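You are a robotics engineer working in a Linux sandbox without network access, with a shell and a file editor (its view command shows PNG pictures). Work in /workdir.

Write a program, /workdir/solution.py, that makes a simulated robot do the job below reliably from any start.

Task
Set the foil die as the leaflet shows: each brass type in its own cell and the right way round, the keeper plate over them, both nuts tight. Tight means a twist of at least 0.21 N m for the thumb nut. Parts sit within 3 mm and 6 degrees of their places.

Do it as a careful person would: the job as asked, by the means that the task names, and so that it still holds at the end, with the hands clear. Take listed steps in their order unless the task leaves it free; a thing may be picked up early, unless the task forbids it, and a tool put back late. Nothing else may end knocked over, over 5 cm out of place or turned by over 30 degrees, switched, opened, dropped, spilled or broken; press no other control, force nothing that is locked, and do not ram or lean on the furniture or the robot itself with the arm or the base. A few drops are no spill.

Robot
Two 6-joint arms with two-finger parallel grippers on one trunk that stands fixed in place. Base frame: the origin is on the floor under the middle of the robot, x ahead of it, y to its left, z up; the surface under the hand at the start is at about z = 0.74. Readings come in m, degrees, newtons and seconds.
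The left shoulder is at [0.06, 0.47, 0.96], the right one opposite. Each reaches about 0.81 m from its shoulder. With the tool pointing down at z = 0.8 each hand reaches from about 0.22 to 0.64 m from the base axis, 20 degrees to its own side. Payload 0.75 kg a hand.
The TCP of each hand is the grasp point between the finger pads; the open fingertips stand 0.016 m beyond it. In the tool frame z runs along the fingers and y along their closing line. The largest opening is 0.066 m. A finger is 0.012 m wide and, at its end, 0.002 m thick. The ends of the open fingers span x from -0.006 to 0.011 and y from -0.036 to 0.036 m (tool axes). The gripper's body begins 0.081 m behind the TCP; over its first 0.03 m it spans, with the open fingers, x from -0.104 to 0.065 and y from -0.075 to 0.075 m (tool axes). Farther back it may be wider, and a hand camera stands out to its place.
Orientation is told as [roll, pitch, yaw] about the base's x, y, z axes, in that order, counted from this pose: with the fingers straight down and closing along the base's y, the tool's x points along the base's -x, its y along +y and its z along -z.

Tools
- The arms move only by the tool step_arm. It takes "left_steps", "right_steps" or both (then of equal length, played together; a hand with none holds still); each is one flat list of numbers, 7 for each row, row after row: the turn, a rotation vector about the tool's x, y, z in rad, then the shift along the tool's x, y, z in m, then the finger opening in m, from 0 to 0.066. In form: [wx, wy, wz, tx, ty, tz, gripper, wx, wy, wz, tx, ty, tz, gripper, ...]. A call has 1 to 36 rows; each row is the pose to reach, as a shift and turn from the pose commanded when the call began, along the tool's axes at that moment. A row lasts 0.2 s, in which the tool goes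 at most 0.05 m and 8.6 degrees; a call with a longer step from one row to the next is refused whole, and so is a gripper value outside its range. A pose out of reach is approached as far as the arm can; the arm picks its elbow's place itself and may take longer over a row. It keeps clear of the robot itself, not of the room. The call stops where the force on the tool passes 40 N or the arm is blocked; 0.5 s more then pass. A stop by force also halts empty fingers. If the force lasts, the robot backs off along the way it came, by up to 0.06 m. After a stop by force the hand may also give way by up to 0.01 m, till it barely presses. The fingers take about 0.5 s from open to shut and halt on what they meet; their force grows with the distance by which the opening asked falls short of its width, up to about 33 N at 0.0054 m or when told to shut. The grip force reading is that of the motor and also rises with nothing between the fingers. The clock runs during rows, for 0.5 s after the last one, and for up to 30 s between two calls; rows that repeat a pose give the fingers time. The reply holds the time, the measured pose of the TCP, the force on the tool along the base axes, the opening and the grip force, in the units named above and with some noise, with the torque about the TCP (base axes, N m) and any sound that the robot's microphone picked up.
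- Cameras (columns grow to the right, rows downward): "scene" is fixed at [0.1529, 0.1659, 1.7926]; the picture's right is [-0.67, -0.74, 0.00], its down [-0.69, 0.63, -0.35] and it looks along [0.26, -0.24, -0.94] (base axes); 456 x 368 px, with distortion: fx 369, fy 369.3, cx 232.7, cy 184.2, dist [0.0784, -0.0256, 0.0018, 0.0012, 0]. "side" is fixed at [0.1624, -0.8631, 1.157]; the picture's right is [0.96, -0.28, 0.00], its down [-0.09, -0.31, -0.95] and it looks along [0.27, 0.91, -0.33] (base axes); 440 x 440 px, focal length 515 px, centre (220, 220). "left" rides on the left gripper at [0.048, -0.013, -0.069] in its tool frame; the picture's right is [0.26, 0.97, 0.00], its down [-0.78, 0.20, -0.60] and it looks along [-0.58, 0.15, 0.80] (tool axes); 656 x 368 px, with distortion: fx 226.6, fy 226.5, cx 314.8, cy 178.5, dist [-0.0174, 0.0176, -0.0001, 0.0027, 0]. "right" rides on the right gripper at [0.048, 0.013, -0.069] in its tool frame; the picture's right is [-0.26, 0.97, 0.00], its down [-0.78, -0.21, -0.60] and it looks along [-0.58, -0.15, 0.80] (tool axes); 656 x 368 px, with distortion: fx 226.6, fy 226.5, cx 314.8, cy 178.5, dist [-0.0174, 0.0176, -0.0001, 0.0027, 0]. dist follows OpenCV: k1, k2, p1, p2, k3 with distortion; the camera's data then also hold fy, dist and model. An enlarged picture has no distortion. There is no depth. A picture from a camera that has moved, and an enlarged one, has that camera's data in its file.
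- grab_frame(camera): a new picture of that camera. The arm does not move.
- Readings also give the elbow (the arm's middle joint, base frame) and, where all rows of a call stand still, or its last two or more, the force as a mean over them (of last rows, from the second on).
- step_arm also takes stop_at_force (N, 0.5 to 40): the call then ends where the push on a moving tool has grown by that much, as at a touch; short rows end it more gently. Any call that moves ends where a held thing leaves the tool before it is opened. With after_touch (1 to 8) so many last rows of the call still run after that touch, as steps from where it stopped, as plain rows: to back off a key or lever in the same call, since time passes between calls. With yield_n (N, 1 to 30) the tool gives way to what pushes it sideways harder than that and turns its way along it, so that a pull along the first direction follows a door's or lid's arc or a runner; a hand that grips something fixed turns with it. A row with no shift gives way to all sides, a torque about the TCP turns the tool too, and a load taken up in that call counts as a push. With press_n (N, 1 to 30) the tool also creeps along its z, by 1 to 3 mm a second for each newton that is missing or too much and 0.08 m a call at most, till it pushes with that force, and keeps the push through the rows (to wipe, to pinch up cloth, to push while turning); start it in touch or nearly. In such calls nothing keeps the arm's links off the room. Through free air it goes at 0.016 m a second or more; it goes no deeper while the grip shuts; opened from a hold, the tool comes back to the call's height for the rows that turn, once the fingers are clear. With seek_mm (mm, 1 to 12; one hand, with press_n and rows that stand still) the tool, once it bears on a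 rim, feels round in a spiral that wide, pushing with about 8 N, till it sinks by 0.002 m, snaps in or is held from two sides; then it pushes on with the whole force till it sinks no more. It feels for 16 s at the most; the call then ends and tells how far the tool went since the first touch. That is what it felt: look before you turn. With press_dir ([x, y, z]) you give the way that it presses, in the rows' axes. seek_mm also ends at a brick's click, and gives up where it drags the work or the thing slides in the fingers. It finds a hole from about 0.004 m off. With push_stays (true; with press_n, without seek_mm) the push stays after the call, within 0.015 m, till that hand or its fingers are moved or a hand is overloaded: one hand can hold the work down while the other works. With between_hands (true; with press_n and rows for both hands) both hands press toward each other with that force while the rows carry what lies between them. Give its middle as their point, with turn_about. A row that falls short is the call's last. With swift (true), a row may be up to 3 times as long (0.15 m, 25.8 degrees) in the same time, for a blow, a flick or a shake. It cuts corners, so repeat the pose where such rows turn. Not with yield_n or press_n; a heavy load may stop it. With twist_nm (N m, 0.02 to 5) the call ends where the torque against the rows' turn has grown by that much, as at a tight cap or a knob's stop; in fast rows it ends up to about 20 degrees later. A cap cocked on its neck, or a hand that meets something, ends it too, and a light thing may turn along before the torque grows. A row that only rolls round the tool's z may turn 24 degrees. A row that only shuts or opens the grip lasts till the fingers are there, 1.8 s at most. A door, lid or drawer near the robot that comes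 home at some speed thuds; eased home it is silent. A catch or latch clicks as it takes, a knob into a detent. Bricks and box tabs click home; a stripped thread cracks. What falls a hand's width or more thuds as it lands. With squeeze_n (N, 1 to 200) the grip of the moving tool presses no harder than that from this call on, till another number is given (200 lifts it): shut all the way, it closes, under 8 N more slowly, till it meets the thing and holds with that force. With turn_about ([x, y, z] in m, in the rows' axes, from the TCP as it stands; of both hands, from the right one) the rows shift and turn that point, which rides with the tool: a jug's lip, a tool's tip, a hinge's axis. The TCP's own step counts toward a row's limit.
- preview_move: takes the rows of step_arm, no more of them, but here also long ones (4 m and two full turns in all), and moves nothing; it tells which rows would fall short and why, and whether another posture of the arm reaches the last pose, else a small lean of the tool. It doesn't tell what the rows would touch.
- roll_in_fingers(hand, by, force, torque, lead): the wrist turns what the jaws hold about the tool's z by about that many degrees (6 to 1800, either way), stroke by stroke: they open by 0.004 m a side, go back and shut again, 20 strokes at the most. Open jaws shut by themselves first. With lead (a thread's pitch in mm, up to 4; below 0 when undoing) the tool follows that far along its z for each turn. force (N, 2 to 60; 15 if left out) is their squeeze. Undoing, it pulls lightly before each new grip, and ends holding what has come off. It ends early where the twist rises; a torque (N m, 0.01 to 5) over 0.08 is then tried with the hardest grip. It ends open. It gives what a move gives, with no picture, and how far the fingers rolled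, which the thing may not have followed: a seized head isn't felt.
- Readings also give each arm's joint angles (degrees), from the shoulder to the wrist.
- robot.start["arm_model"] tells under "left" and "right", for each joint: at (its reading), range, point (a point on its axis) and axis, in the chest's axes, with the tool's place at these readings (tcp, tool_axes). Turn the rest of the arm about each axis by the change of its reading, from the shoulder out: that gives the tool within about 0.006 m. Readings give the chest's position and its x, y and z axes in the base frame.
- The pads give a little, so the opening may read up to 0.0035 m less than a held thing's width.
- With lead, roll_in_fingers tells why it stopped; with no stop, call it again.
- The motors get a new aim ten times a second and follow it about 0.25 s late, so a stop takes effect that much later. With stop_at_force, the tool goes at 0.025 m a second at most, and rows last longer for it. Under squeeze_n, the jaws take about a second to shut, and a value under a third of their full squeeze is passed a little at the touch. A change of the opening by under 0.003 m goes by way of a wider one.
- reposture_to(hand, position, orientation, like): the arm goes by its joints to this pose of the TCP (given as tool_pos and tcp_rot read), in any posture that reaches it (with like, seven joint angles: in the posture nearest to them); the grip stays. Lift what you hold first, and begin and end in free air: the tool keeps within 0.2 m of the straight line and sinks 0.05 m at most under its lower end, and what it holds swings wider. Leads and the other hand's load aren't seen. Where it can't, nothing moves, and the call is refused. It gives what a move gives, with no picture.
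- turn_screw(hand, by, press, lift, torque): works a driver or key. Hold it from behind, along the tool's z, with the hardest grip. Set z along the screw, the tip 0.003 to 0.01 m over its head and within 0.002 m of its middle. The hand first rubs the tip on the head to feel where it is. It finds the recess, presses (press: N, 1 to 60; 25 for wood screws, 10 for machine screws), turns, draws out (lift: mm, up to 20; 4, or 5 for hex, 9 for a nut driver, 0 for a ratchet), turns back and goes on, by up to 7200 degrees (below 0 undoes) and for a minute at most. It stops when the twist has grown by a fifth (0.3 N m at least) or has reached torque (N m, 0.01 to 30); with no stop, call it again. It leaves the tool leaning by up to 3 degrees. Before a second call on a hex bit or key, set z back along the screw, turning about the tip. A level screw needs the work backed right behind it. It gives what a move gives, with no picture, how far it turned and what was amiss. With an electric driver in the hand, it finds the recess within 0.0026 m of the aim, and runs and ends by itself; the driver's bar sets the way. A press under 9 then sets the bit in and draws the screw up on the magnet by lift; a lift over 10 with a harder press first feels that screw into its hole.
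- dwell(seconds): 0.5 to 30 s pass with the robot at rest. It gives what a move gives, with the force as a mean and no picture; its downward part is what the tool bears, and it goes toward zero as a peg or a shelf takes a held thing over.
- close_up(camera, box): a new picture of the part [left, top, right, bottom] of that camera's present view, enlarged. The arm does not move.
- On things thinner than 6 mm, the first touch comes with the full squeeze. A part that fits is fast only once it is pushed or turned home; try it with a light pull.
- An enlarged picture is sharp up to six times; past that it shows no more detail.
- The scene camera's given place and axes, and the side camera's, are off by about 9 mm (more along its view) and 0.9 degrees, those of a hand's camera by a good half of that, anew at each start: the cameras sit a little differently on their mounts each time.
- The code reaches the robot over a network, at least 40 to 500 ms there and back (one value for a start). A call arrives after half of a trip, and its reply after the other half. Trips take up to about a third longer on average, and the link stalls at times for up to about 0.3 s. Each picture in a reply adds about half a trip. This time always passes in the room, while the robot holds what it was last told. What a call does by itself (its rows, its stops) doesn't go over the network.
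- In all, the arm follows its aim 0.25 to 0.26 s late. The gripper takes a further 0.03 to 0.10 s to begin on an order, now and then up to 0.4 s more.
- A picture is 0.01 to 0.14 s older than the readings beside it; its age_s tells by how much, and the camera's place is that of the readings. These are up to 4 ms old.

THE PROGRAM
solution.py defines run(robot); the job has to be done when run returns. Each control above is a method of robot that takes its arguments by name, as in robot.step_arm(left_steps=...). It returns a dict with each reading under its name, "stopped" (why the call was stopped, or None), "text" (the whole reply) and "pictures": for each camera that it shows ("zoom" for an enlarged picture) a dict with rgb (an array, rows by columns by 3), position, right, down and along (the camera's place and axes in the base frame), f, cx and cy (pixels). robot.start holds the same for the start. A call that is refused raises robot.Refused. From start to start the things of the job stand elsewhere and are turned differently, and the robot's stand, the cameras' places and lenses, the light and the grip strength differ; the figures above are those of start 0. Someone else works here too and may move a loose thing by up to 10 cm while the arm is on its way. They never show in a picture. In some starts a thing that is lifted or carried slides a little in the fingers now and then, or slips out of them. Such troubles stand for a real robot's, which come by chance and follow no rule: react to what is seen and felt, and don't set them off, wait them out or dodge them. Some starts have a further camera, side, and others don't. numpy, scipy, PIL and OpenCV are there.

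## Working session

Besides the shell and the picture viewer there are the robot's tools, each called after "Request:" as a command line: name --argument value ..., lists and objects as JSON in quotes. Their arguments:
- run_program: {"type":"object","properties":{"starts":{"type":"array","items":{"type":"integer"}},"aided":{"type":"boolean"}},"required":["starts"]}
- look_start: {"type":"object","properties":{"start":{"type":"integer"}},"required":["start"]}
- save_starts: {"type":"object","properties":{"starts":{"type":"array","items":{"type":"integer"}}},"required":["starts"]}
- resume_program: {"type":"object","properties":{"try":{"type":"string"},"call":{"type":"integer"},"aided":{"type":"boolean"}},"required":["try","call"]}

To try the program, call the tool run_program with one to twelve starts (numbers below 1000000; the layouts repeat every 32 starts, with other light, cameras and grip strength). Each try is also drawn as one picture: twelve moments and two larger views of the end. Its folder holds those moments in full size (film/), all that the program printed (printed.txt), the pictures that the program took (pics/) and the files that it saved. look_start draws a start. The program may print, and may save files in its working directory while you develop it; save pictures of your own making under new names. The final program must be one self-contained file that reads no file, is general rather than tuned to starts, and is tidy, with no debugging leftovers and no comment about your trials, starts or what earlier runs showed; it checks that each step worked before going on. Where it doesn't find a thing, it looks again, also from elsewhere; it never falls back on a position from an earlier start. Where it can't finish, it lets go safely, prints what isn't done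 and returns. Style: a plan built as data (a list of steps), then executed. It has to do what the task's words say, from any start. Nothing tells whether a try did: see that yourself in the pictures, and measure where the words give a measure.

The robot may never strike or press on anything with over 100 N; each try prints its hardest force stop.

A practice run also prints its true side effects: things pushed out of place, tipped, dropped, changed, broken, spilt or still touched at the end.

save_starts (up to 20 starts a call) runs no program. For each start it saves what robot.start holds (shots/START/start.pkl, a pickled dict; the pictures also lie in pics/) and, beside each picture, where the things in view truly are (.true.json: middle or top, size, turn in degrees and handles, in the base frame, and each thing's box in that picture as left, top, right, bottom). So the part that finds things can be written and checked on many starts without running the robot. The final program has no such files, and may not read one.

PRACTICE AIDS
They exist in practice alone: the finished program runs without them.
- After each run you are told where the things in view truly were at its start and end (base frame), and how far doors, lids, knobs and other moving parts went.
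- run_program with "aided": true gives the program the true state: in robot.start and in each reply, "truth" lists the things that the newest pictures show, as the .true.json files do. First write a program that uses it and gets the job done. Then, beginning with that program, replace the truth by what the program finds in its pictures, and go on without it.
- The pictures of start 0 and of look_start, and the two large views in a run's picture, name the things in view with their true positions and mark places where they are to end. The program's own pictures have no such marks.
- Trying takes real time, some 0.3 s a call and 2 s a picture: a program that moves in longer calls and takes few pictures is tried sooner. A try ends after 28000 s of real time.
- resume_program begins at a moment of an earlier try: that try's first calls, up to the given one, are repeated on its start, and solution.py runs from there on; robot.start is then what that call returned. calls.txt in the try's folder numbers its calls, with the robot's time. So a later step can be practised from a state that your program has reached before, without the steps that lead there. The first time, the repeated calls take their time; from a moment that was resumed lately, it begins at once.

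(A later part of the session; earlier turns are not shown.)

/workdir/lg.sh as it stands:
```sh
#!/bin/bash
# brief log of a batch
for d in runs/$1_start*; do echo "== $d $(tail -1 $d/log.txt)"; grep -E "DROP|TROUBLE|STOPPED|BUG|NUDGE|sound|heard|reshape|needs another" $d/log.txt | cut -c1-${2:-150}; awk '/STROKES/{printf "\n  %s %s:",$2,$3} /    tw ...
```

Request:
run_program --starts '[122,123,124,125,126,127,128,129,132,133]'

```text
start 122: the program ran to its end; ended at 2607 s after 1036 calls; force stops 0; side effects: none; picture: runs/048_start122/film.png
truly, at the start (base frame, m): letter b type middle [0.505, -0.284, 0.754], turned 51.0 degrees; letter r type middle [0.55, 0.124, 0.754], turned 165.0 degrees; letter i type middle [0.633, 0.136, 0.754], turned -129.0 degrees; letter m type middle [0.296, -0.323, 0.754], turned 123.0 degrees; letter c type middle [0.459, 0.133, 0.754], turned -120.0 degrees; letter a type middle [0.537, -0.355, 0.754], turned 111.0 degrees; letter s type middle [0.559, 0.268, 0.754], turned 16.0 degrees; letter k type middle [0.417, -0.374, 0.754], turned 153.0 degrees; diamond type middle [0.428, 0.197, 0.754], turned 173.0 degrees; letter n type middle [0.555, -0.298, 0.754], turned -144.0 degrees; letter o type middle [0.432, 0.256, 0.754], turned 35.0 degrees; figure eight type middle [0.475, -0.351, 0.754], turned -121.0 degrees; diamond type middle [0.564, 0.075, 0.754], turned 151.0 degrees; keeper plate middle [0.628, -0.102, 0.761], turned -91.0 degrees; thumb nut middle [0.662, 0.073, 0.75], turned -30.0 degrees; thumb nut middle [0.662, -0.315, 0.75], turned -169.0 degrees
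truly, at the end (base frame, m): letter b type middle [0.506, -0.17, 0.764], turned -90.0 degrees; letter r type middle [0.506, -0.15, 0.764], turned -90.0 degrees; letter i type middle [0.506, -0.13, 0.764], turned -90.0 degrees; letter m type middle [0.506, -0.11, 0.764], turned -90.0 degrees; letter c type middle [0.506, -0.09, 0.764], turned -90.0 degrees; letter a type middle [0.506, -0.07, 0.764], turned -90.0 degrees; letter s type middle [0.506, -0.05, 0.764], turned -90.0 degrees; letter k type middle [0.506, -0.03, 0.764], turned -90.0 degrees; diamond type middle [0.444, -0.14, 0.764], turned 90.0 degrees; letter n type middle [0.444, -0.12, 0.764], turned -90.0 degrees; letter o type middle [0.444, -0.1, 0.764], turned -90.0 degrees; figure eight type middle [0.444, -0.08, 0.764], turned -90.0 degrees; diamond type middle [0.444, -0.06, 0.764], turned -90.0 degrees; keeper plate middle [0.476, -0.101, 0.765], turned -90.0 degrees; thumb nut middle [0.475, 0.021, 0.772], turned -71.0 degrees; thumb nut middle [0.475, -0.221, 0.772], turned -167.0 degrees
set the R in cell 7: the R is not in the left hand
set the R in cell 7: the left arm was stopped
set the diamond in cell 9: the left arm was stopped
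set the diamond in cell 9: the diamond is not where it was
The die is set.

start 123: the program ran to its end; ended at 2144 s after 946 calls; force stops 0; side effects: none; picture: runs/048_start123/film.png
truly, at the start (base frame, m): letter b type middle [0.479, -0.326, 0.754], turned -36.0 degrees; letter r type middle [0.515, 0.107, 0.754], turned -82.0 degrees; letter i type middle [0.567, 0.176, 0.754], turned 34.0 degrees; letter m type middle [0.474, -0.408, 0.754], turned 100.0 degrees; letter c type middle [0.356, -0.006, 0.754], turned -96.0 degrees; letter a type middle [0.541, -0.379, 0.754], turned 29.0 degrees; letter s type middle [0.474, 0.311, 0.754], turned 130.0 degrees; letter k type middle [0.409, -0.372, 0.754], turned -113.0 degrees; diamond type middle [0.319, 0.119, 0.754], turned -93.0 degrees; letter n type middle [0.583, -0.277, 0.754], turned -129.0 degrees; letter o type middle [0.428, 0.234, 0.754], turned 122.0 degrees; figure eight type middle [0.612, -0.395, 0.754], turned -176.0 degrees; diamond type middle [0.509, 0.159, 0.754], turned -98.0 degrees; keeper plate middle [0.621, -0.069, 0.761], turned -82.0 degrees; thumb nut middle [0.624, 0.177, 0.75], turned 174.0 degrees; thumb nut middle [0.641, -0.262, 0.75], turned 34.0 degrees
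truly, at the end (base frame, m): letter b type middle [0.506, -0.171, 0.764], turned -90.0 degrees; letter r type middle [0.506, -0.15, 0.764], turned -90.0 degrees; letter i type middle [0.506, -0.13, 0.764], turned -89.0 degrees; letter m type middle [0.506, -0.111, 0.764], turned -90.0 degrees; letter c type middle [0.506, -0.09, 0.764], turned -90.0 degrees; letter a type middle [0.506, -0.07, 0.764], turned -90.0 degrees; letter s type middle [0.506, -0.05, 0.764], turned -90.0 degrees; letter k type middle [0.506, -0.03, 0.764], turned -90.0 degrees; diamond type middle [0.444, -0.14, 0.764], turned -89.0 degrees; letter n type middle [0.444, -0.12, 0.764], turned -90.0 degrees; letter o type middle [0.444, -0.1, 0.764], turned 91.0 degrees; figure eight type middle [0.444, -0.08, 0.764], turned -90.0 degrees; diamond type middle [0.444, -0.06, 0.764], turned -90.0 degrees; keeper plate middle [0.475, -0.1, 0.765], turned -90.0 degrees; thumb nut middle [0.475, 0.021, 0.772], turned 18.0 degrees; thumb nut middle [0.475, -0.221, 0.772], turned 0.0 degrees
set the diamond in cell 9: the diamond is not where it was
The die is set.

start 124: the program ran to its end; ended at 2110 s after 907 calls; force stops 0; side effects: none; picture: runs/048_start124/film.png
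truly, at the start (base frame, m): letter b type middle [0.566, -0.216, 0.754], turned 112.0 degrees; letter r type middle [0.437, 0.158, 0.754], turned -93.0 degrees; letter i type middle [0.634, 0.222, 0.754], turned 98.0 degrees; letter m type middle [0.259, -0.252, 0.754], turned -4.0 degrees; letter c type middle [0.35, 0.149, 0.754], turned -46.0 degrees; letter a type middle [0.482, -0.394, 0.754], turned 39.0 degrees; letter s type middle [0.474, 0.32, 0.754], turned -35.0 degrees; letter k type middle [0.367, -0.239, 0.754], turned 177.0 degrees; diamond type middle [0.413, 0.261, 0.754], turned -61.0 degrees; letter n type middle [0.689, -0.259, 0.754], turned -72.0 degrees; letter o type middle [0.484, 0.22, 0.754], turned -95.0 degrees; figure eight type middle [0.529, -0.293, 0.754], turned 145.0 degrees; diamond type middle [0.619, 0.183, 0.754], turned -114.0 degrees; keeper plate middle [0.637, -0.036, 0.761], turned -81.0 degrees; thumb nut middle [0.692, 0.182, 0.75], turned -20.0 degrees; thumb nut middle [0.603, -0.29, 0.75], turned -93.0 degrees
truly, at the end (base frame, m): letter b type middle [0.506, -0.12, 0.764], turned -90.0 degrees; letter r type middle [0.506, -0.1, 0.764], turned -90.0 degrees; letter i type middle [0.506, -0.08, 0.764], turned 90.0 degrees; letter m type middle [0.506, -0.06, 0.764], turned -90.0 degrees; letter c type middle [0.506, -0.04, 0.764], turned -90.0 degrees; letter a type middle [0.506, -0.02, 0.764], turned -90.0 degrees; letter s type middle [0.506, 0.0, 0.764], turned -90.0 degrees; letter k type middle [0.506, 0.02, 0.764], turned -90.0 degrees; diamond type middle [0.444, -0.01, 0.764], turned -90.0 degrees; letter n type middle [0.444, -0.07, 0.764], turned -90.0 degrees; letter o type middle [0.444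, -0.05, 0.764], turned -90.0 degrees; figure eight type middle [0.444, -0.03, 0.764], turned -90.0 degrees; diamond type middle [0.444, -0.09, 0.764], turned -90.0 degrees; keeper plate middle [0.476, -0.049, 0.765], turned -90.0 degrees; thumb nut middle [0.475, 0.071, 0.772], turned -27.0 degrees; thumb nut middle [0.475, -0.171, 0.772], turned -113.0 degrees
set the diamond in cell 13: the diamond is not where it was
The die is set.

start 125: the program ran to its end; ended at 1989 s after 899 calls; force stops 0; side effects: none; picture: runs/048_start125/film.png
truly, at the start (base frame, m): letter b type middle [0.372, -0.195, 0.754], turned -134.0 degrees; letter r type middle [0.443, 0.086, 0.754], turned -165.0 degrees; letter i type middle [0.59, 0.124, 0.754], turned 170.0 degrees; letter m type middle [0.414, -0.328, 0.754], turned -36.0 degrees; letter c type middle [0.326, 0.042, 0.754], turned -113.0 degrees; letter a type middle [0.596, -0.457, 0.754], turned -47.0 degrees; letter s type middle [0.506, 0.27, 0.754], turned -166.0 degrees; letter k type middle [0.322, -0.219, 0.754], turned 46.0 degrees; diamond type middle [0.403, 0.231, 0.754], turned 158.0 degrees; letter n type middle [0.56, -0.275, 0.754], turned 115.0 degrees; letter o type middle [0.38, 0.087, 0.754], turned -79.0 degrees; figure eight type middle [0.441, -0.385, 0.754], turned -92.0 degrees; diamond type middle [0.45, 0.145, 0.754], turned -163.0 degrees; keeper plate middle [0.618, -0.098, 0.761], turned -94.0 degrees; thumb nut middle [0.656, 0.143, 0.75], turned -28.0 degrees; thumb nut middle [0.504, -0.385, 0.75], turned 174.0 degrees
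truly, at the end (base frame, m): letter b type middle [0.506, -0.17, 0.764], turned -90.0 degrees; letter r type middle [0.506, -0.15, 0.764], turned -90.0 degrees; letter i type middle [0.506, -0.13, 0.764], turned 90.0 degrees; letter m type middle [0.506, -0.11, 0.764], turned -90.0 degrees; letter c type middle [0.506, -0.09, 0.764], turned -90.0 degrees; letter a type middle [0.506, -0.07, 0.764], turned -90.0 degrees; letter s type middle [0.506, -0.05, 0.764], turned -90.0 degrees; letter k type middle [0.506, -0.03, 0.764], turned -90.0 degrees; diamond type middle [0.444, -0.14, 0.764], turned 90.0 degrees; letter n type middle [0.444, -0.12, 0.764], turned -90.0 degrees; letter o type middle [0.444, -0.1, 0.764], turned -90.0 degrees; figure eight type middle [0.444, -0.08, 0.764], turned -90.0 degrees; diamond type middle [0.444, -0.06, 0.764], turned 90.0 degrees; keeper plate middle [0.476, -0.099, 0.765], turned -90.0 degrees; thumb nut middle [0.475, 0.021, 0.772], turned -78.0 degrees; thumb nut middle [0.475, -0.221, 0.772], turned -169.0 degrees
The die is set.

start 126: the program ran to its end; ended at 2341 s after 920 calls; force stops 0; side effects: none; picture: runs/048_start126/film.png
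truly, at the start (base frame, m): letter b type middle [0.496, -0.128, 0.754], turned -113.0 degrees; letter r type middle [0.499, 0.248, 0.754], turned 159.0 degrees; letter i type middle [0.635, 0.311, 0.754], turned -59.0 degrees; letter m type middle [0.355, -0.248, 0.754], turned -130.0 degrees; letter c type middle [0.345, 0.3, 0.754], turned -124.0 degrees; letter a type middle [0.624, -0.311, 0.754], turned 71.0 degrees; letter s type middle [0.578, 0.312, 0.754], turned -114.0 degrees; letter k type middle [0.339, -0.1, 0.754], turned 158.0 degrees; diamond type middle [0.406, 0.267, 0.754], turned -42.0 degrees; letter n type middle [0.496, -0.179, 0.754], turned 102.0 degrees; letter o type middle [0.609, 0.255, 0.754], turned 31.0 degrees; figure eight type middle [0.56, -0.232, 0.754], turned -110.0 degrees; diamond type middle [0.567, 0.203, 0.754], turned 125.0 degrees; keeper plate middle [0.642, 0.022, 0.761], turned -97.0 degrees; thumb nut middle [0.686, 0.29, 0.75], turned -164.0 degrees; thumb nut middle [0.69, -0.208, 0.75], turned 168.0 degrees
truly, at the end (base frame, m): letter b type middle [0.506, -0.021, 0.764], turned -90.0 degrees; letter r type middle [0.506, 0.0, 0.764], turned -91.0 degrees; letter i type middle [0.506, 0.02, 0.764], turned -90.0 degrees; letter m type middle [0.506, 0.04, 0.764], turned -90.0 degrees; letter c type middle [0.506, 0.06, 0.764], turned -90.0 degrees; letter a type middle [0.506, 0.08, 0.764], turned -90.0 degrees; letter s type middle [0.506, 0.1, 0.764], turned -90.0 degrees; letter k type middle [0.506, 0.12, 0.764], turned -90.0 degrees; diamond type middle [0.444, 0.01, 0.764], turned -90.0 degrees; letter n type middle [0.444, 0.03, 0.764], turned 90.0 degrees; letter o type middle [0.444, 0.05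, 0.764], turned -90.0 degrees; figure eight type middle [0.444, 0.07, 0.764], turned -90.0 degrees; diamond type middle [0.444, 0.09, 0.764], turned 90.0 degrees; keeper plate middle [0.476, 0.049, 0.765], turned -90.0 degrees; thumb nut middle [0.475, 0.171, 0.772], turned 148.0 degrees; thumb nut middle [0.475, -0.071, 0.772], turned 121.0 degrees
set the N in cell 12: the N is not where it was
The die is set.

start 127: the program ran to its end; ended at 2433 s after 972 calls; force stops 0; side effects: none; picture: runs/048_start127/film.png
truly, at the start (base frame, m): letter b type middle [0.554, -0.253, 0.754], turned 11.0 degrees; letter r type middle [0.519, 0.077, 0.754], turned -116.0 degrees; letter i type middle [0.578, 0.196, 0.754], turned -127.0 degrees; letter m type middle [0.388, -0.337, 0.754], turned -26.0 degrees; letter c type middle [0.382, 0.09, 0.754], turned -3.0 degrees; letter a type middle [0.546, -0.458, 0.754], turned -27.0 degrees; letter s type middle [0.468, 0.233, 0.754], turned -106.0 degrees; letter k type middle [0.318, -0.251, 0.754], turned -117.0 degrees; diamond type middle [0.439, 0.144, 0.754], turned -87.0 degrees; letter n type middle [0.607, -0.305, 0.754], turned 21.0 degrees; letter o type middle [0.508, 0.184, 0.754], turned 57.0 degrees; figure eight type middle [0.565, -0.333, 0.754], turned -174.0 degrees; diamond type middle [0.579, 0.121, 0.754], turned -70.0 degrees; keeper plate middle [0.63, -0.075, 0.761], turned -96.0 degrees; thumb nut middle [0.683, 0.115, 0.75], turned 160.0 degrees; thumb nut middle [0.681, -0.317, 0.75], turned 179.0 degrees
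truly, at the end (base frame, m): letter b type middle [0.506, -0.17, 0.764], turned -90.0 degrees; letter r type middle [0.506, -0.15, 0.764], turned -90.0 degrees; letter i type middle [0.506, -0.13, 0.764], turned 90.0 degrees; letter m type middle [0.506, -0.11, 0.764], turned -90.0 degrees; letter c type middle [0.506, -0.09, 0.764], turned -90.0 degrees; letter a type middle [0.506, -0.07, 0.764], turned -90.0 degrees; letter s type middle [0.506, -0.05, 0.764], turned -90.0 degrees; letter k type middle [0.506, -0.03, 0.764], turned -90.0 degrees; diamond type middle [0.444, -0.06, 0.764], turned -90.0 degrees; letter n type middle [0.444, -0.12, 0.764], turned 90.0 degrees; letter o type middle [0.444, -0.1, 0.764], turned 90.0 degrees; figure eight type middle [0.444, -0.08, 0.764], turned -90.0 degrees; diamond type middle [0.444, -0.14, 0.764], turned -90.0 degrees; keeper plate middle [0.476, -0.099, 0.765], turned -90.0 degrees; thumb nut middle [0.475, 0.021, 0.772], turned -15.0 degrees; thumb nut middle [0.475, -0.221, 0.772], turned 163.0 degrees
set the I in cell 6: the I is not where it was
The die is set.

start 128: the program ran to its end; ended at 2591 s after 973 calls; force stops 0; side effects: none; picture: runs/048_start128/film.png
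truly, at the start (base frame, m): letter b type middle [0.372, -0.122, 0.754], turned -167.0 degrees; letter r type middle [0.516, 0.156, 0.754], turned 156.0 degrees; letter i type middle [0.562, 0.253, 0.754], turned -106.0 degrees; letter m type middle [0.24, -0.216, 0.754], turned -161.0 degrees; letter c type middle [0.341, 0.047, 0.754], turned 51.0 degrees; letter a type middle [0.393, -0.324, 0.754], turned -10.0 degrees; letter s type middle [0.477, 0.31, 0.754], turned -162.0 degrees; letter k type middle [0.523, -0.333, 0.754], turned 62.0 degrees; diamond type middle [0.411, 0.233, 0.754], turned -119.0 degrees; letter n type middle [0.484, -0.246, 0.754], turned -14.0 degrees; letter o type middle [0.481, 0.218, 0.754], turned -81.0 degrees; figure eight type middle [0.466, -0.298, 0.754], turned -98.0 degrees; diamond type middle [0.577, 0.205, 0.754], turned -84.0 degrees; keeper plate middle [0.633, -0.018, 0.761], turned -85.0 degrees; thumb nut middle [0.651, 0.158, 0.75], turned -102.0 degrees; thumb nut middle [0.601, -0.228, 0.75], turned -83.0 degrees
truly, at the end (base frame, m): letter b type middle [0.506, -0.12, 0.764], turned -90.0 degrees; letter r type middle [0.506, -0.1, 0.764], turned -90.0 degrees; letter i type middle [0.506, -0.08, 0.764], turned -90.0 degrees; letter m type middle [0.506, -0.06, 0.764], turned -90.0 degrees; letter c type middle [0.506, -0.04, 0.764], turned -90.0 degrees; letter a type middle [0.506, -0.02, 0.764], turned -90.0 degrees; letter s type middle [0.506, 0.0, 0.764], turned -90.0 degrees; letter k type middle [0.506, 0.02, 0.764], turned -90.0 degrees; diamond type middle [0.444, -0.01, 0.764], turned -90.0 degrees; letter n type middle [0.444, -0.07, 0.764], turned 91.0 degrees; letter o type middle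 [0.444, -0.05, 0.764], turned -90.0 degrees; figure eight type middle [0.444, -0.03, 0.764], turned -90.0 degrees; diamond type middle [0.444, -0.09, 0.764], turned -90.0 degrees; keeper plate middle [0.476, -0.049, 0.765], turned -90.0 degrees; thumb nut middle [0.475, 0.071, 0.772], turned -111.0 degrees; thumb nut middle [0.475, -0.171, 0.772], turned -98.0 degrees
set the M in cell 5: the right arm was stopped
The die is set.

start 129: the program ran to its end; ended at 2432 s after 909 calls; force stops 0; side effects: none; picture: runs/048_start129/film.png
truly, at the start (base frame, m): letter b type middle [0.459, -0.255, 0.754], turned 117.0 degrees; letter r type middle [0.519, 0.151, 0.754], turned 176.0 degrees; letter i type middle [0.656, 0.216, 0.754], turned 6.0 degrees; letter m type middle [0.374, -0.346, 0.754], turned -29.0 degrees; letter c type middle [0.369, -0.044, 0.754], turned -125.0 degrees; letter a type middle [0.494, -0.358, 0.754], turned 165.0 degrees; letter s type middle [0.376, 0.276, 0.754], turned -33.0 degrees; letter k type middle [0.375, -0.091, 0.754], turned 134.0 degrees; diamond type middle [0.413, 0.215, 0.754], turned -60.0 degrees; letter n type middle [0.51, -0.268, 0.754], turned -151.0 degrees; letter o type middle [0.362, 0.145, 0.754], turned -10.0 degrees; figure eight type middle [0.387, -0.259, 0.754], turned -128.0 degrees; diamond type middle [0.62, 0.165, 0.754], turned -95.0 degrees; keeper plate middle [0.622, -0.05, 0.761], turned -90.0 degrees; thumb nut middle [0.568, 0.142, 0.75], turned -123.0 degrees; thumb nut middle [0.662, -0.227, 0.75], turned 148.0 degrees
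truly, at the end (base frame, m): letter b type middle [0.506, -0.12, 0.764], turned -90.0 degrees; letter r type middle [0.506, -0.1, 0.764], turned -90.0 degrees; letter i type middle [0.506, -0.08, 0.764], turned -90.0 degrees; letter m type middle [0.506, -0.06, 0.764], turned -90.0 degrees; letter c type middle [0.506, -0.04, 0.764], turned -90.0 degrees; letter a type middle [0.506, -0.02, 0.764], turned -90.0 degrees; letter s type middle [0.506, 0.0, 0.764], turned -90.0 degrees; letter k type middle [0.506, 0.02, 0.764], turned -90.0 degrees; diamond type middle [0.444, -0.01, 0.764], turned -90.0 degrees; letter n type middle [0.444, -0.07, 0.764], turned -89.0 degrees; letter o type middle [0.444, -0.05, 0.764], turned -90.0 degrees; figure eight type middle [0.444, -0.03, 0.764], turned -90.0 degrees; diamond type middle [0.444, -0.09, 0.764], turned -90.0 degrees; keeper plate middle [0.476, -0.049, 0.765], turned -90.0 degrees; thumb nut middle [0.475, 0.071, 0.772], turned -175.0 degrees; thumb nut middle [0.475, -0.171, 0.772], turned 159.0 degrees
set the I in cell 6: the I is not where it was
The die is set.

start 132: the program ran to its end; ended at 2359 s after 964 calls; force stops 0; side effects: none; picture: runs/048_start132/film.png
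truly, at the start (base frame, m): letter b type middle [0.523, -0.296, 0.754], turned -94.0 degrees; letter r type middle [0.374, 0.025, 0.754], turned 5.0 degrees; letter i type middle [0.57, 0.227, 0.754], turned -67.0 degrees; letter m type middle [0.523, -0.336, 0.754], turned 55.0 degrees; letter c type middle [0.305, 0.092, 0.754], turned 143.0 degrees; letter a type middle [0.454, -0.438, 0.754], turned -160.0 degrees; letter s type middle [0.355, 0.267, 0.754], turned 112.0 degrees; letter k type middle [0.336, -0.172, 0.754], turned 38.0 degrees; diamond type middle [0.508, 0.159, 0.754], turned -86.0 degrees; letter n type middle [0.612, -0.269, 0.754], turned -56.0 degrees; letter o type middle [0.394, 0.19, 0.754], turned -93.0 degrees; figure eight type middle [0.623, -0.22, 0.754], turned 132.0 degrees; diamond type middle [0.571, 0.148, 0.754], turned -53.0 degrees; keeper plate middle [0.623, -0.027, 0.761], turned -97.0 degrees; thumb nut middle [0.66, 0.223, 0.75], turned -94.0 degrees; thumb nut middle [0.682, -0.285, 0.75], turned -21.0 degrees
truly, at the end (base frame, m): letter b type middle [0.506, -0.12, 0.764], turned -89.0 degrees; letter r type middle [0.506, -0.1, 0.764], turned -89.0 degrees; letter i type middle [0.506, -0.08, 0.764], turned -89.0 degrees; letter m type middle [0.506, -0.06, 0.764], turned -90.0 degrees; letter c type middle [0.506, -0.041, 0.764], turned -90.0 degrees; letter a type middle [0.505, -0.021, 0.764], turned -90.0 degrees; letter s type middle [0.506, 0.0, 0.764], turned -90.0 degrees; letter k type middle [0.506, 0.02, 0.764], turned -90.0 degrees; diamond type middle [0.444, -0.01, 0.764], turned -90.0 degrees; letter n type middle [0.444, -0.07, 0.764], turned 90.0 degrees; letter o type middle [0.444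, -0.05, 0.764], turned -89.0 degrees; figure eight type middle [0.444, -0.03, 0.764], turned -90.0 degrees; diamond type middle [0.444, -0.09, 0.764], turned -90.0 degrees; keeper plate middle [0.476, -0.049, 0.765], turned -90.0 degrees; thumb nut middle [0.475, 0.071, 0.772], turned -128.0 degrees; thumb nut middle [0.475, -0.171, 0.772], turned -31.0 degrees
set the C in cell 4: the C is not where it was
set the 8 in cell 10: the 8 is not in the right hand
lay the keeper: the keeper is not where it was
The die is set.

start 133: the program ran to its end; ended at 2225 s after 866 calls; force stops 0; side effects: none; picture: runs/048_start133/film.png
truly, at the start (base frame, m): letter b type middle [0.505, -0.213, 0.754], turned -40.0 degrees; letter r type middle [0.435, 0.203, 0.754], turned 147.0 degrees; letter i type middle [0.577, 0.254, 0.754], turned -80.0 degrees; letter m type middle [0.383, -0.314, 0.754], turned -60.0 degrees; letter c type middle [0.283, 0.029, 0.754], turned -10.0 degrees; letter a type middle [0.583, -0.266, 0.754], turned 45.0 degrees; letter s type middle [0.483, 0.376, 0.754], turned 87.0 degrees; letter k type middle [0.37, -0.174, 0.754], turned -28.0 degrees; diamond type middle [0.346, 0.314, 0.754], turned 59.0 degrees; letter n type middle [0.445, -0.181, 0.754], turned -86.0 degrees; letter o type middle [0.375, 0.155, 0.754], turned -56.0 degrees; figure eight type middle [0.465, -0.298, 0.754], turned 96.0 degrees; diamond type middle [0.581, 0.187, 0.754], turned -61.0 degrees; keeper plate middle [0.644, -0.03, 0.761], turned -81.0 degrees; thumb nut middle [0.65, 0.15, 0.75], turned 135.0 degrees; thumb nut middle [0.56, -0.32, 0.75], turned -6.0 degrees
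truly, at the end (base frame, m): letter b type middle [0.506, -0.07, 0.764], turned -90.0 degrees; letter r type middle [0.506, -0.05, 0.764], turned -90.0 degrees; letter i type middle [0.506, -0.03, 0.764], turned -90.0 degrees; letter m type middle [0.506, -0.01, 0.764], turned -90.0 degrees; letter c type middle [0.506, 0.01, 0.764], turned -90.0 degrees; letter a type middle [0.506, 0.029, 0.764], turned -90.0 degrees; letter s type middle [0.506, 0.05, 0.764], turned -90.0 degrees; letter k type middle [0.506, 0.07, 0.764], turned -90.0 degrees; diamond type middle [0.444, -0.04, 0.764], turned 90.0 degrees; letter n type middle [0.444, -0.02, 0.764], turned -90.0 degrees; letter o type middle [0.444, -0.001, 0.764], turned -90.0 degrees; figure eight type middle [0.444, 0.02, 0.764], turned -90.0 degrees; diamond type middle [0.444, 0.04, 0.764], turned -90.0 degrees; keeper plate middle [0.476, 0.0, 0.765], turned -90.0 degrees; thumb nut middle [0.475, 0.121, 0.772], turned 95.0 degrees; thumb nut middle [0.475, -0.121, 0.772], turned -15.0 degrees
The die is set.
```

```bash
cd /workdir; ./lg.sh 048 | cut -c1-170 | grep -v reshape; grep -v '^  #\|^spot' runs/048_start132/log.txt | awk '/set the 8/{f=1} /set the diamond/{f=0} /lay the keeper/{f=1} /start the left/{f=0} f' | cut -c1-140 | head -50
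```

```text
== runs/048_start122 real time 2502 calls 1036
TROUBLE set the R in cell 7 the R is not in the left hand
  #124 STOPPED step_arm stopped in row 1 (left hand): the held thing left the tool; the commanded pose is now the measured one
TROUBLE set the R in cell 7 the left arm was stopped
  #291 STOPPED step_arm stopped in row 10 (left hand): the held thing left the tool; the commanded pose is now the measured one
TROUBLE set the diamond in cell 9 the left arm was stopped
NUDGE diamond -2.0389927979437563 left [-43.3  25.    0. ] [ 0.22 -0.22 -0.95]
TROUBLE set the diamond in cell 9 the diamond is not where it was
  left 24: 0.21 0.22 0.43
  right 57: 0.33 0.38 0.23 0.25 0.39 0.3
== runs/048_start123 real time 2099 calls 946
TROUBLE set the diamond in cell 9 the diamond is not where it was
  left 24: 0.36 0.51
  right 57: 0.33 0.4 0.49
== runs/048_start124 real time 2080 calls 907
TROUBLE set the diamond in cell 13 the diamond is not where it was
  left 57: 0.24 0.36 0.27 0.29 0.28
  right 57: 0.32 0.21 0.21 0.33 0.26 0.23 0.25 0.23 0.27
== runs/048_start125 real time 2013 calls 899
  left 24: 0.23 0.38 0.45
  right 57: 0.33 0.42
== runs/048_start126 real time 2302 calls 920
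TROUBLE set the N in cell 12 the N is not where it was
  left 57: 0.41
  right 57: 0.28 0.33 0.22 0.21 0.39 0.27 0.3
== runs/048_start127 real time 2413 calls 972
TROUBLE set the I in cell 6 the I is not where it was
  left 25: 0.25 0.35 0.4 0.27 0.25
  right 57: 0.21 0.37 0.34 0.44
== runs/048_start128 real time 2539 calls 973
  #92 STOPPED step_arm stopped in row 11 (right hand): the held thing left the tool; the commanded pose is now the measured one
TROUBLE set the M in cell 5 the right arm was stopped
  left 57: 0.34 0.3 0.22 0.35 0.27 0.22 0.36
  right 57: 0.31 0.28 0.21 0.33 0.3 0.22 0.21 0.37
== runs/048_start129 real time 2344 calls 909
TROUBLE set the I in cell 6 the I is not where it was
  left 57: 0.31 0.34 0.3 0.22 0.29 0.33
  right 57: 0.27 0.28 0.38 0.36 0.28
== runs/048_start132 real time 2342 calls 964
TROUBLE set the C in cell 4 the C is not where it was
TROUBLE set the 8 in cell 10 the 8 is not in the right hand
TROUBLE lay the keeper the keeper is not where it was
  left 57: 0.28 0.32 0.37 0.27 0.27
  right 57: 0.26 0.44
== runs/048_start133 real time 2256 calls 866
  left 57: 0.25 0.3 0.29 0.32 0.37
  right 57: 0.23 0.27 0.25 0.28 0.36 0.26
== call 327 ('set the 8 in cell 10', 0) t 814.7 real 765
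MOVE 8 right lean 22 0.022 [ 0.61 -0.22  0.74] 1 None
refind 8 0.98 [ 1.   2.1 -0.2  0.3  0.3 -0.1]
at grip [-0.3 -0.8 -2.3 -0.2 -0.2 -0.1]
gripped 0.0285 33.3
TROUBLE set the 8 in cell 10 the 8 is not in the right hand
== call 335 ('set the 8 in cell 10', 1) t 842.6 real 782
MOVE 8 right lean 29 0.022 [ 0.61 -0.23  0.74] 1 None
refind 8 0.98 [ 1.   2.  -0.2  0.4  0.3 -0.1]
at grip [ 0.8 -0.3  0.6 -0.3 -0.1 -0.3]
gripped 0.021 32.7
hold 8 0 86 0.53 [ 0.2  0.8 -0.1 -0.1  0.   0.1] 0.021
die 53 0.76 [-0.2  0.5  0.4 -0.  -0.   0.1]
entry [-0.8 -1.7 10.1  6.4 -3.6 -0.6]
down  [ 1.1  1.7  7.4  7.4 -4.4  0.1] [-4.2, -5.0, 4.9]
slide [ 0.2  1.1  5.   7.6 -4.3 -0.4] [9.9, 10.4, -2.8]
home  [ 0.1  0.5 -0.3 -0.1 -0.1 -0.3] [-10.2, -9.6, 5.3]
seated 8 0.98 85 0.43 [-0.1 -0.4  0.   0.   0.  -0. ]
== call 370 ('set the o in cell 11', 0) t 914.7 real 837
MOVE o left lean 0 0.022 [0.38 0.19 0.74] 0 (array([0.3, 0. ]), 0, 0)
refind o 0.99 [-0.1 -0.8 -0.1 -0.3 -0.2  0.3]
at grip [-0.3 -1.   0.4 -0.1 -0.1 -0.2]
gripped 0.021 33.4
hold o 0 99 0.76 [ 0.2 -0.5 -0.3  0.1  0.1 -0. ] 0.021
put [ 1.  -1.2 -0.4 -0.3 -0.1  0.3]
MOVE o right lean 12 0.022 [ 0.3  -0.    0.74] 0 None
refind o 0.98 [0.1 1.8 0.5 0.3 0.1 0.5]
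at grip [-0.5  0.8  0.9  0.3  0.   0. ]
gripped 0.021 32.9
hold o 0 57 0.44 [-0.4  0.2  0.6  0.7 -0.1 -1. ] 0.021
die 90 0.78 [-0.1 -0.1  0.4  0.  -0.1  0. ]
entry [-0.1  0.6 12.3  7.1 -3.8 -0.1]
down  [ 0.7  0.9  5.8  7.  -3.6 -0.4] [-4.0, -4.0, 2.0]
slide [ 0.3  0.9  6.4  7.3 -4.3  0.2] [11.0, 12.1, -5.4]
home  [-0.   0.7 -0.4  0.1 -0.4  0.1] [-12.3, -10.9, 3.8]
seated o 0.99 70 0.43 [-0.2 -0.7  0.4 -0.7 -0.5 -0.4]
== call 400 ('set the N in cell 12', 0) t 998.4 real 888
MOVE N right lean 12 0.022 [ 0.6  -0.27  0.74] 0 None
refind N 0.98 [ 1.4  2.1 -0.7  0.5  0.   0.1]
at grip [-0.5  0.3  0.   0.1  0.1  0. ]
gripped 0.021 33.4
hold N 0 77 0.43 [-1.3 -0.1 -0.3  0.1 -0.  -0.3] 0.021
die 94 0.87 [-0.4 -0.   0.1  0.  -0.1  0. ]
entry [ 1.7  1.3 13.7  7.  -4.2 -0.1]
down  [ 0.7  2.3  7.6  7.3 -4.1 -0.3] [-2.9, -3.6, 4.5]
slide [ 0.3  0.8  4.1  7.4 -4.6 -0.4] [11.4, 13.0, -2.0]
home  [ 0.2  0.5 -0.1  0.1 -0.6 -0.2] [-9.7, -9.4, 2.6]
seated N 0.98 124 0.57 [-0.2 -0.5  0.4 -0.3 -0.2 -0.2]
== call 456 ('lay the keeper', 0) t 1152.2 real 1008
inspect keeper [0.57 0.6  0.67] [149.   22.3  -4.1   0.6   0.1  -6.6]
```

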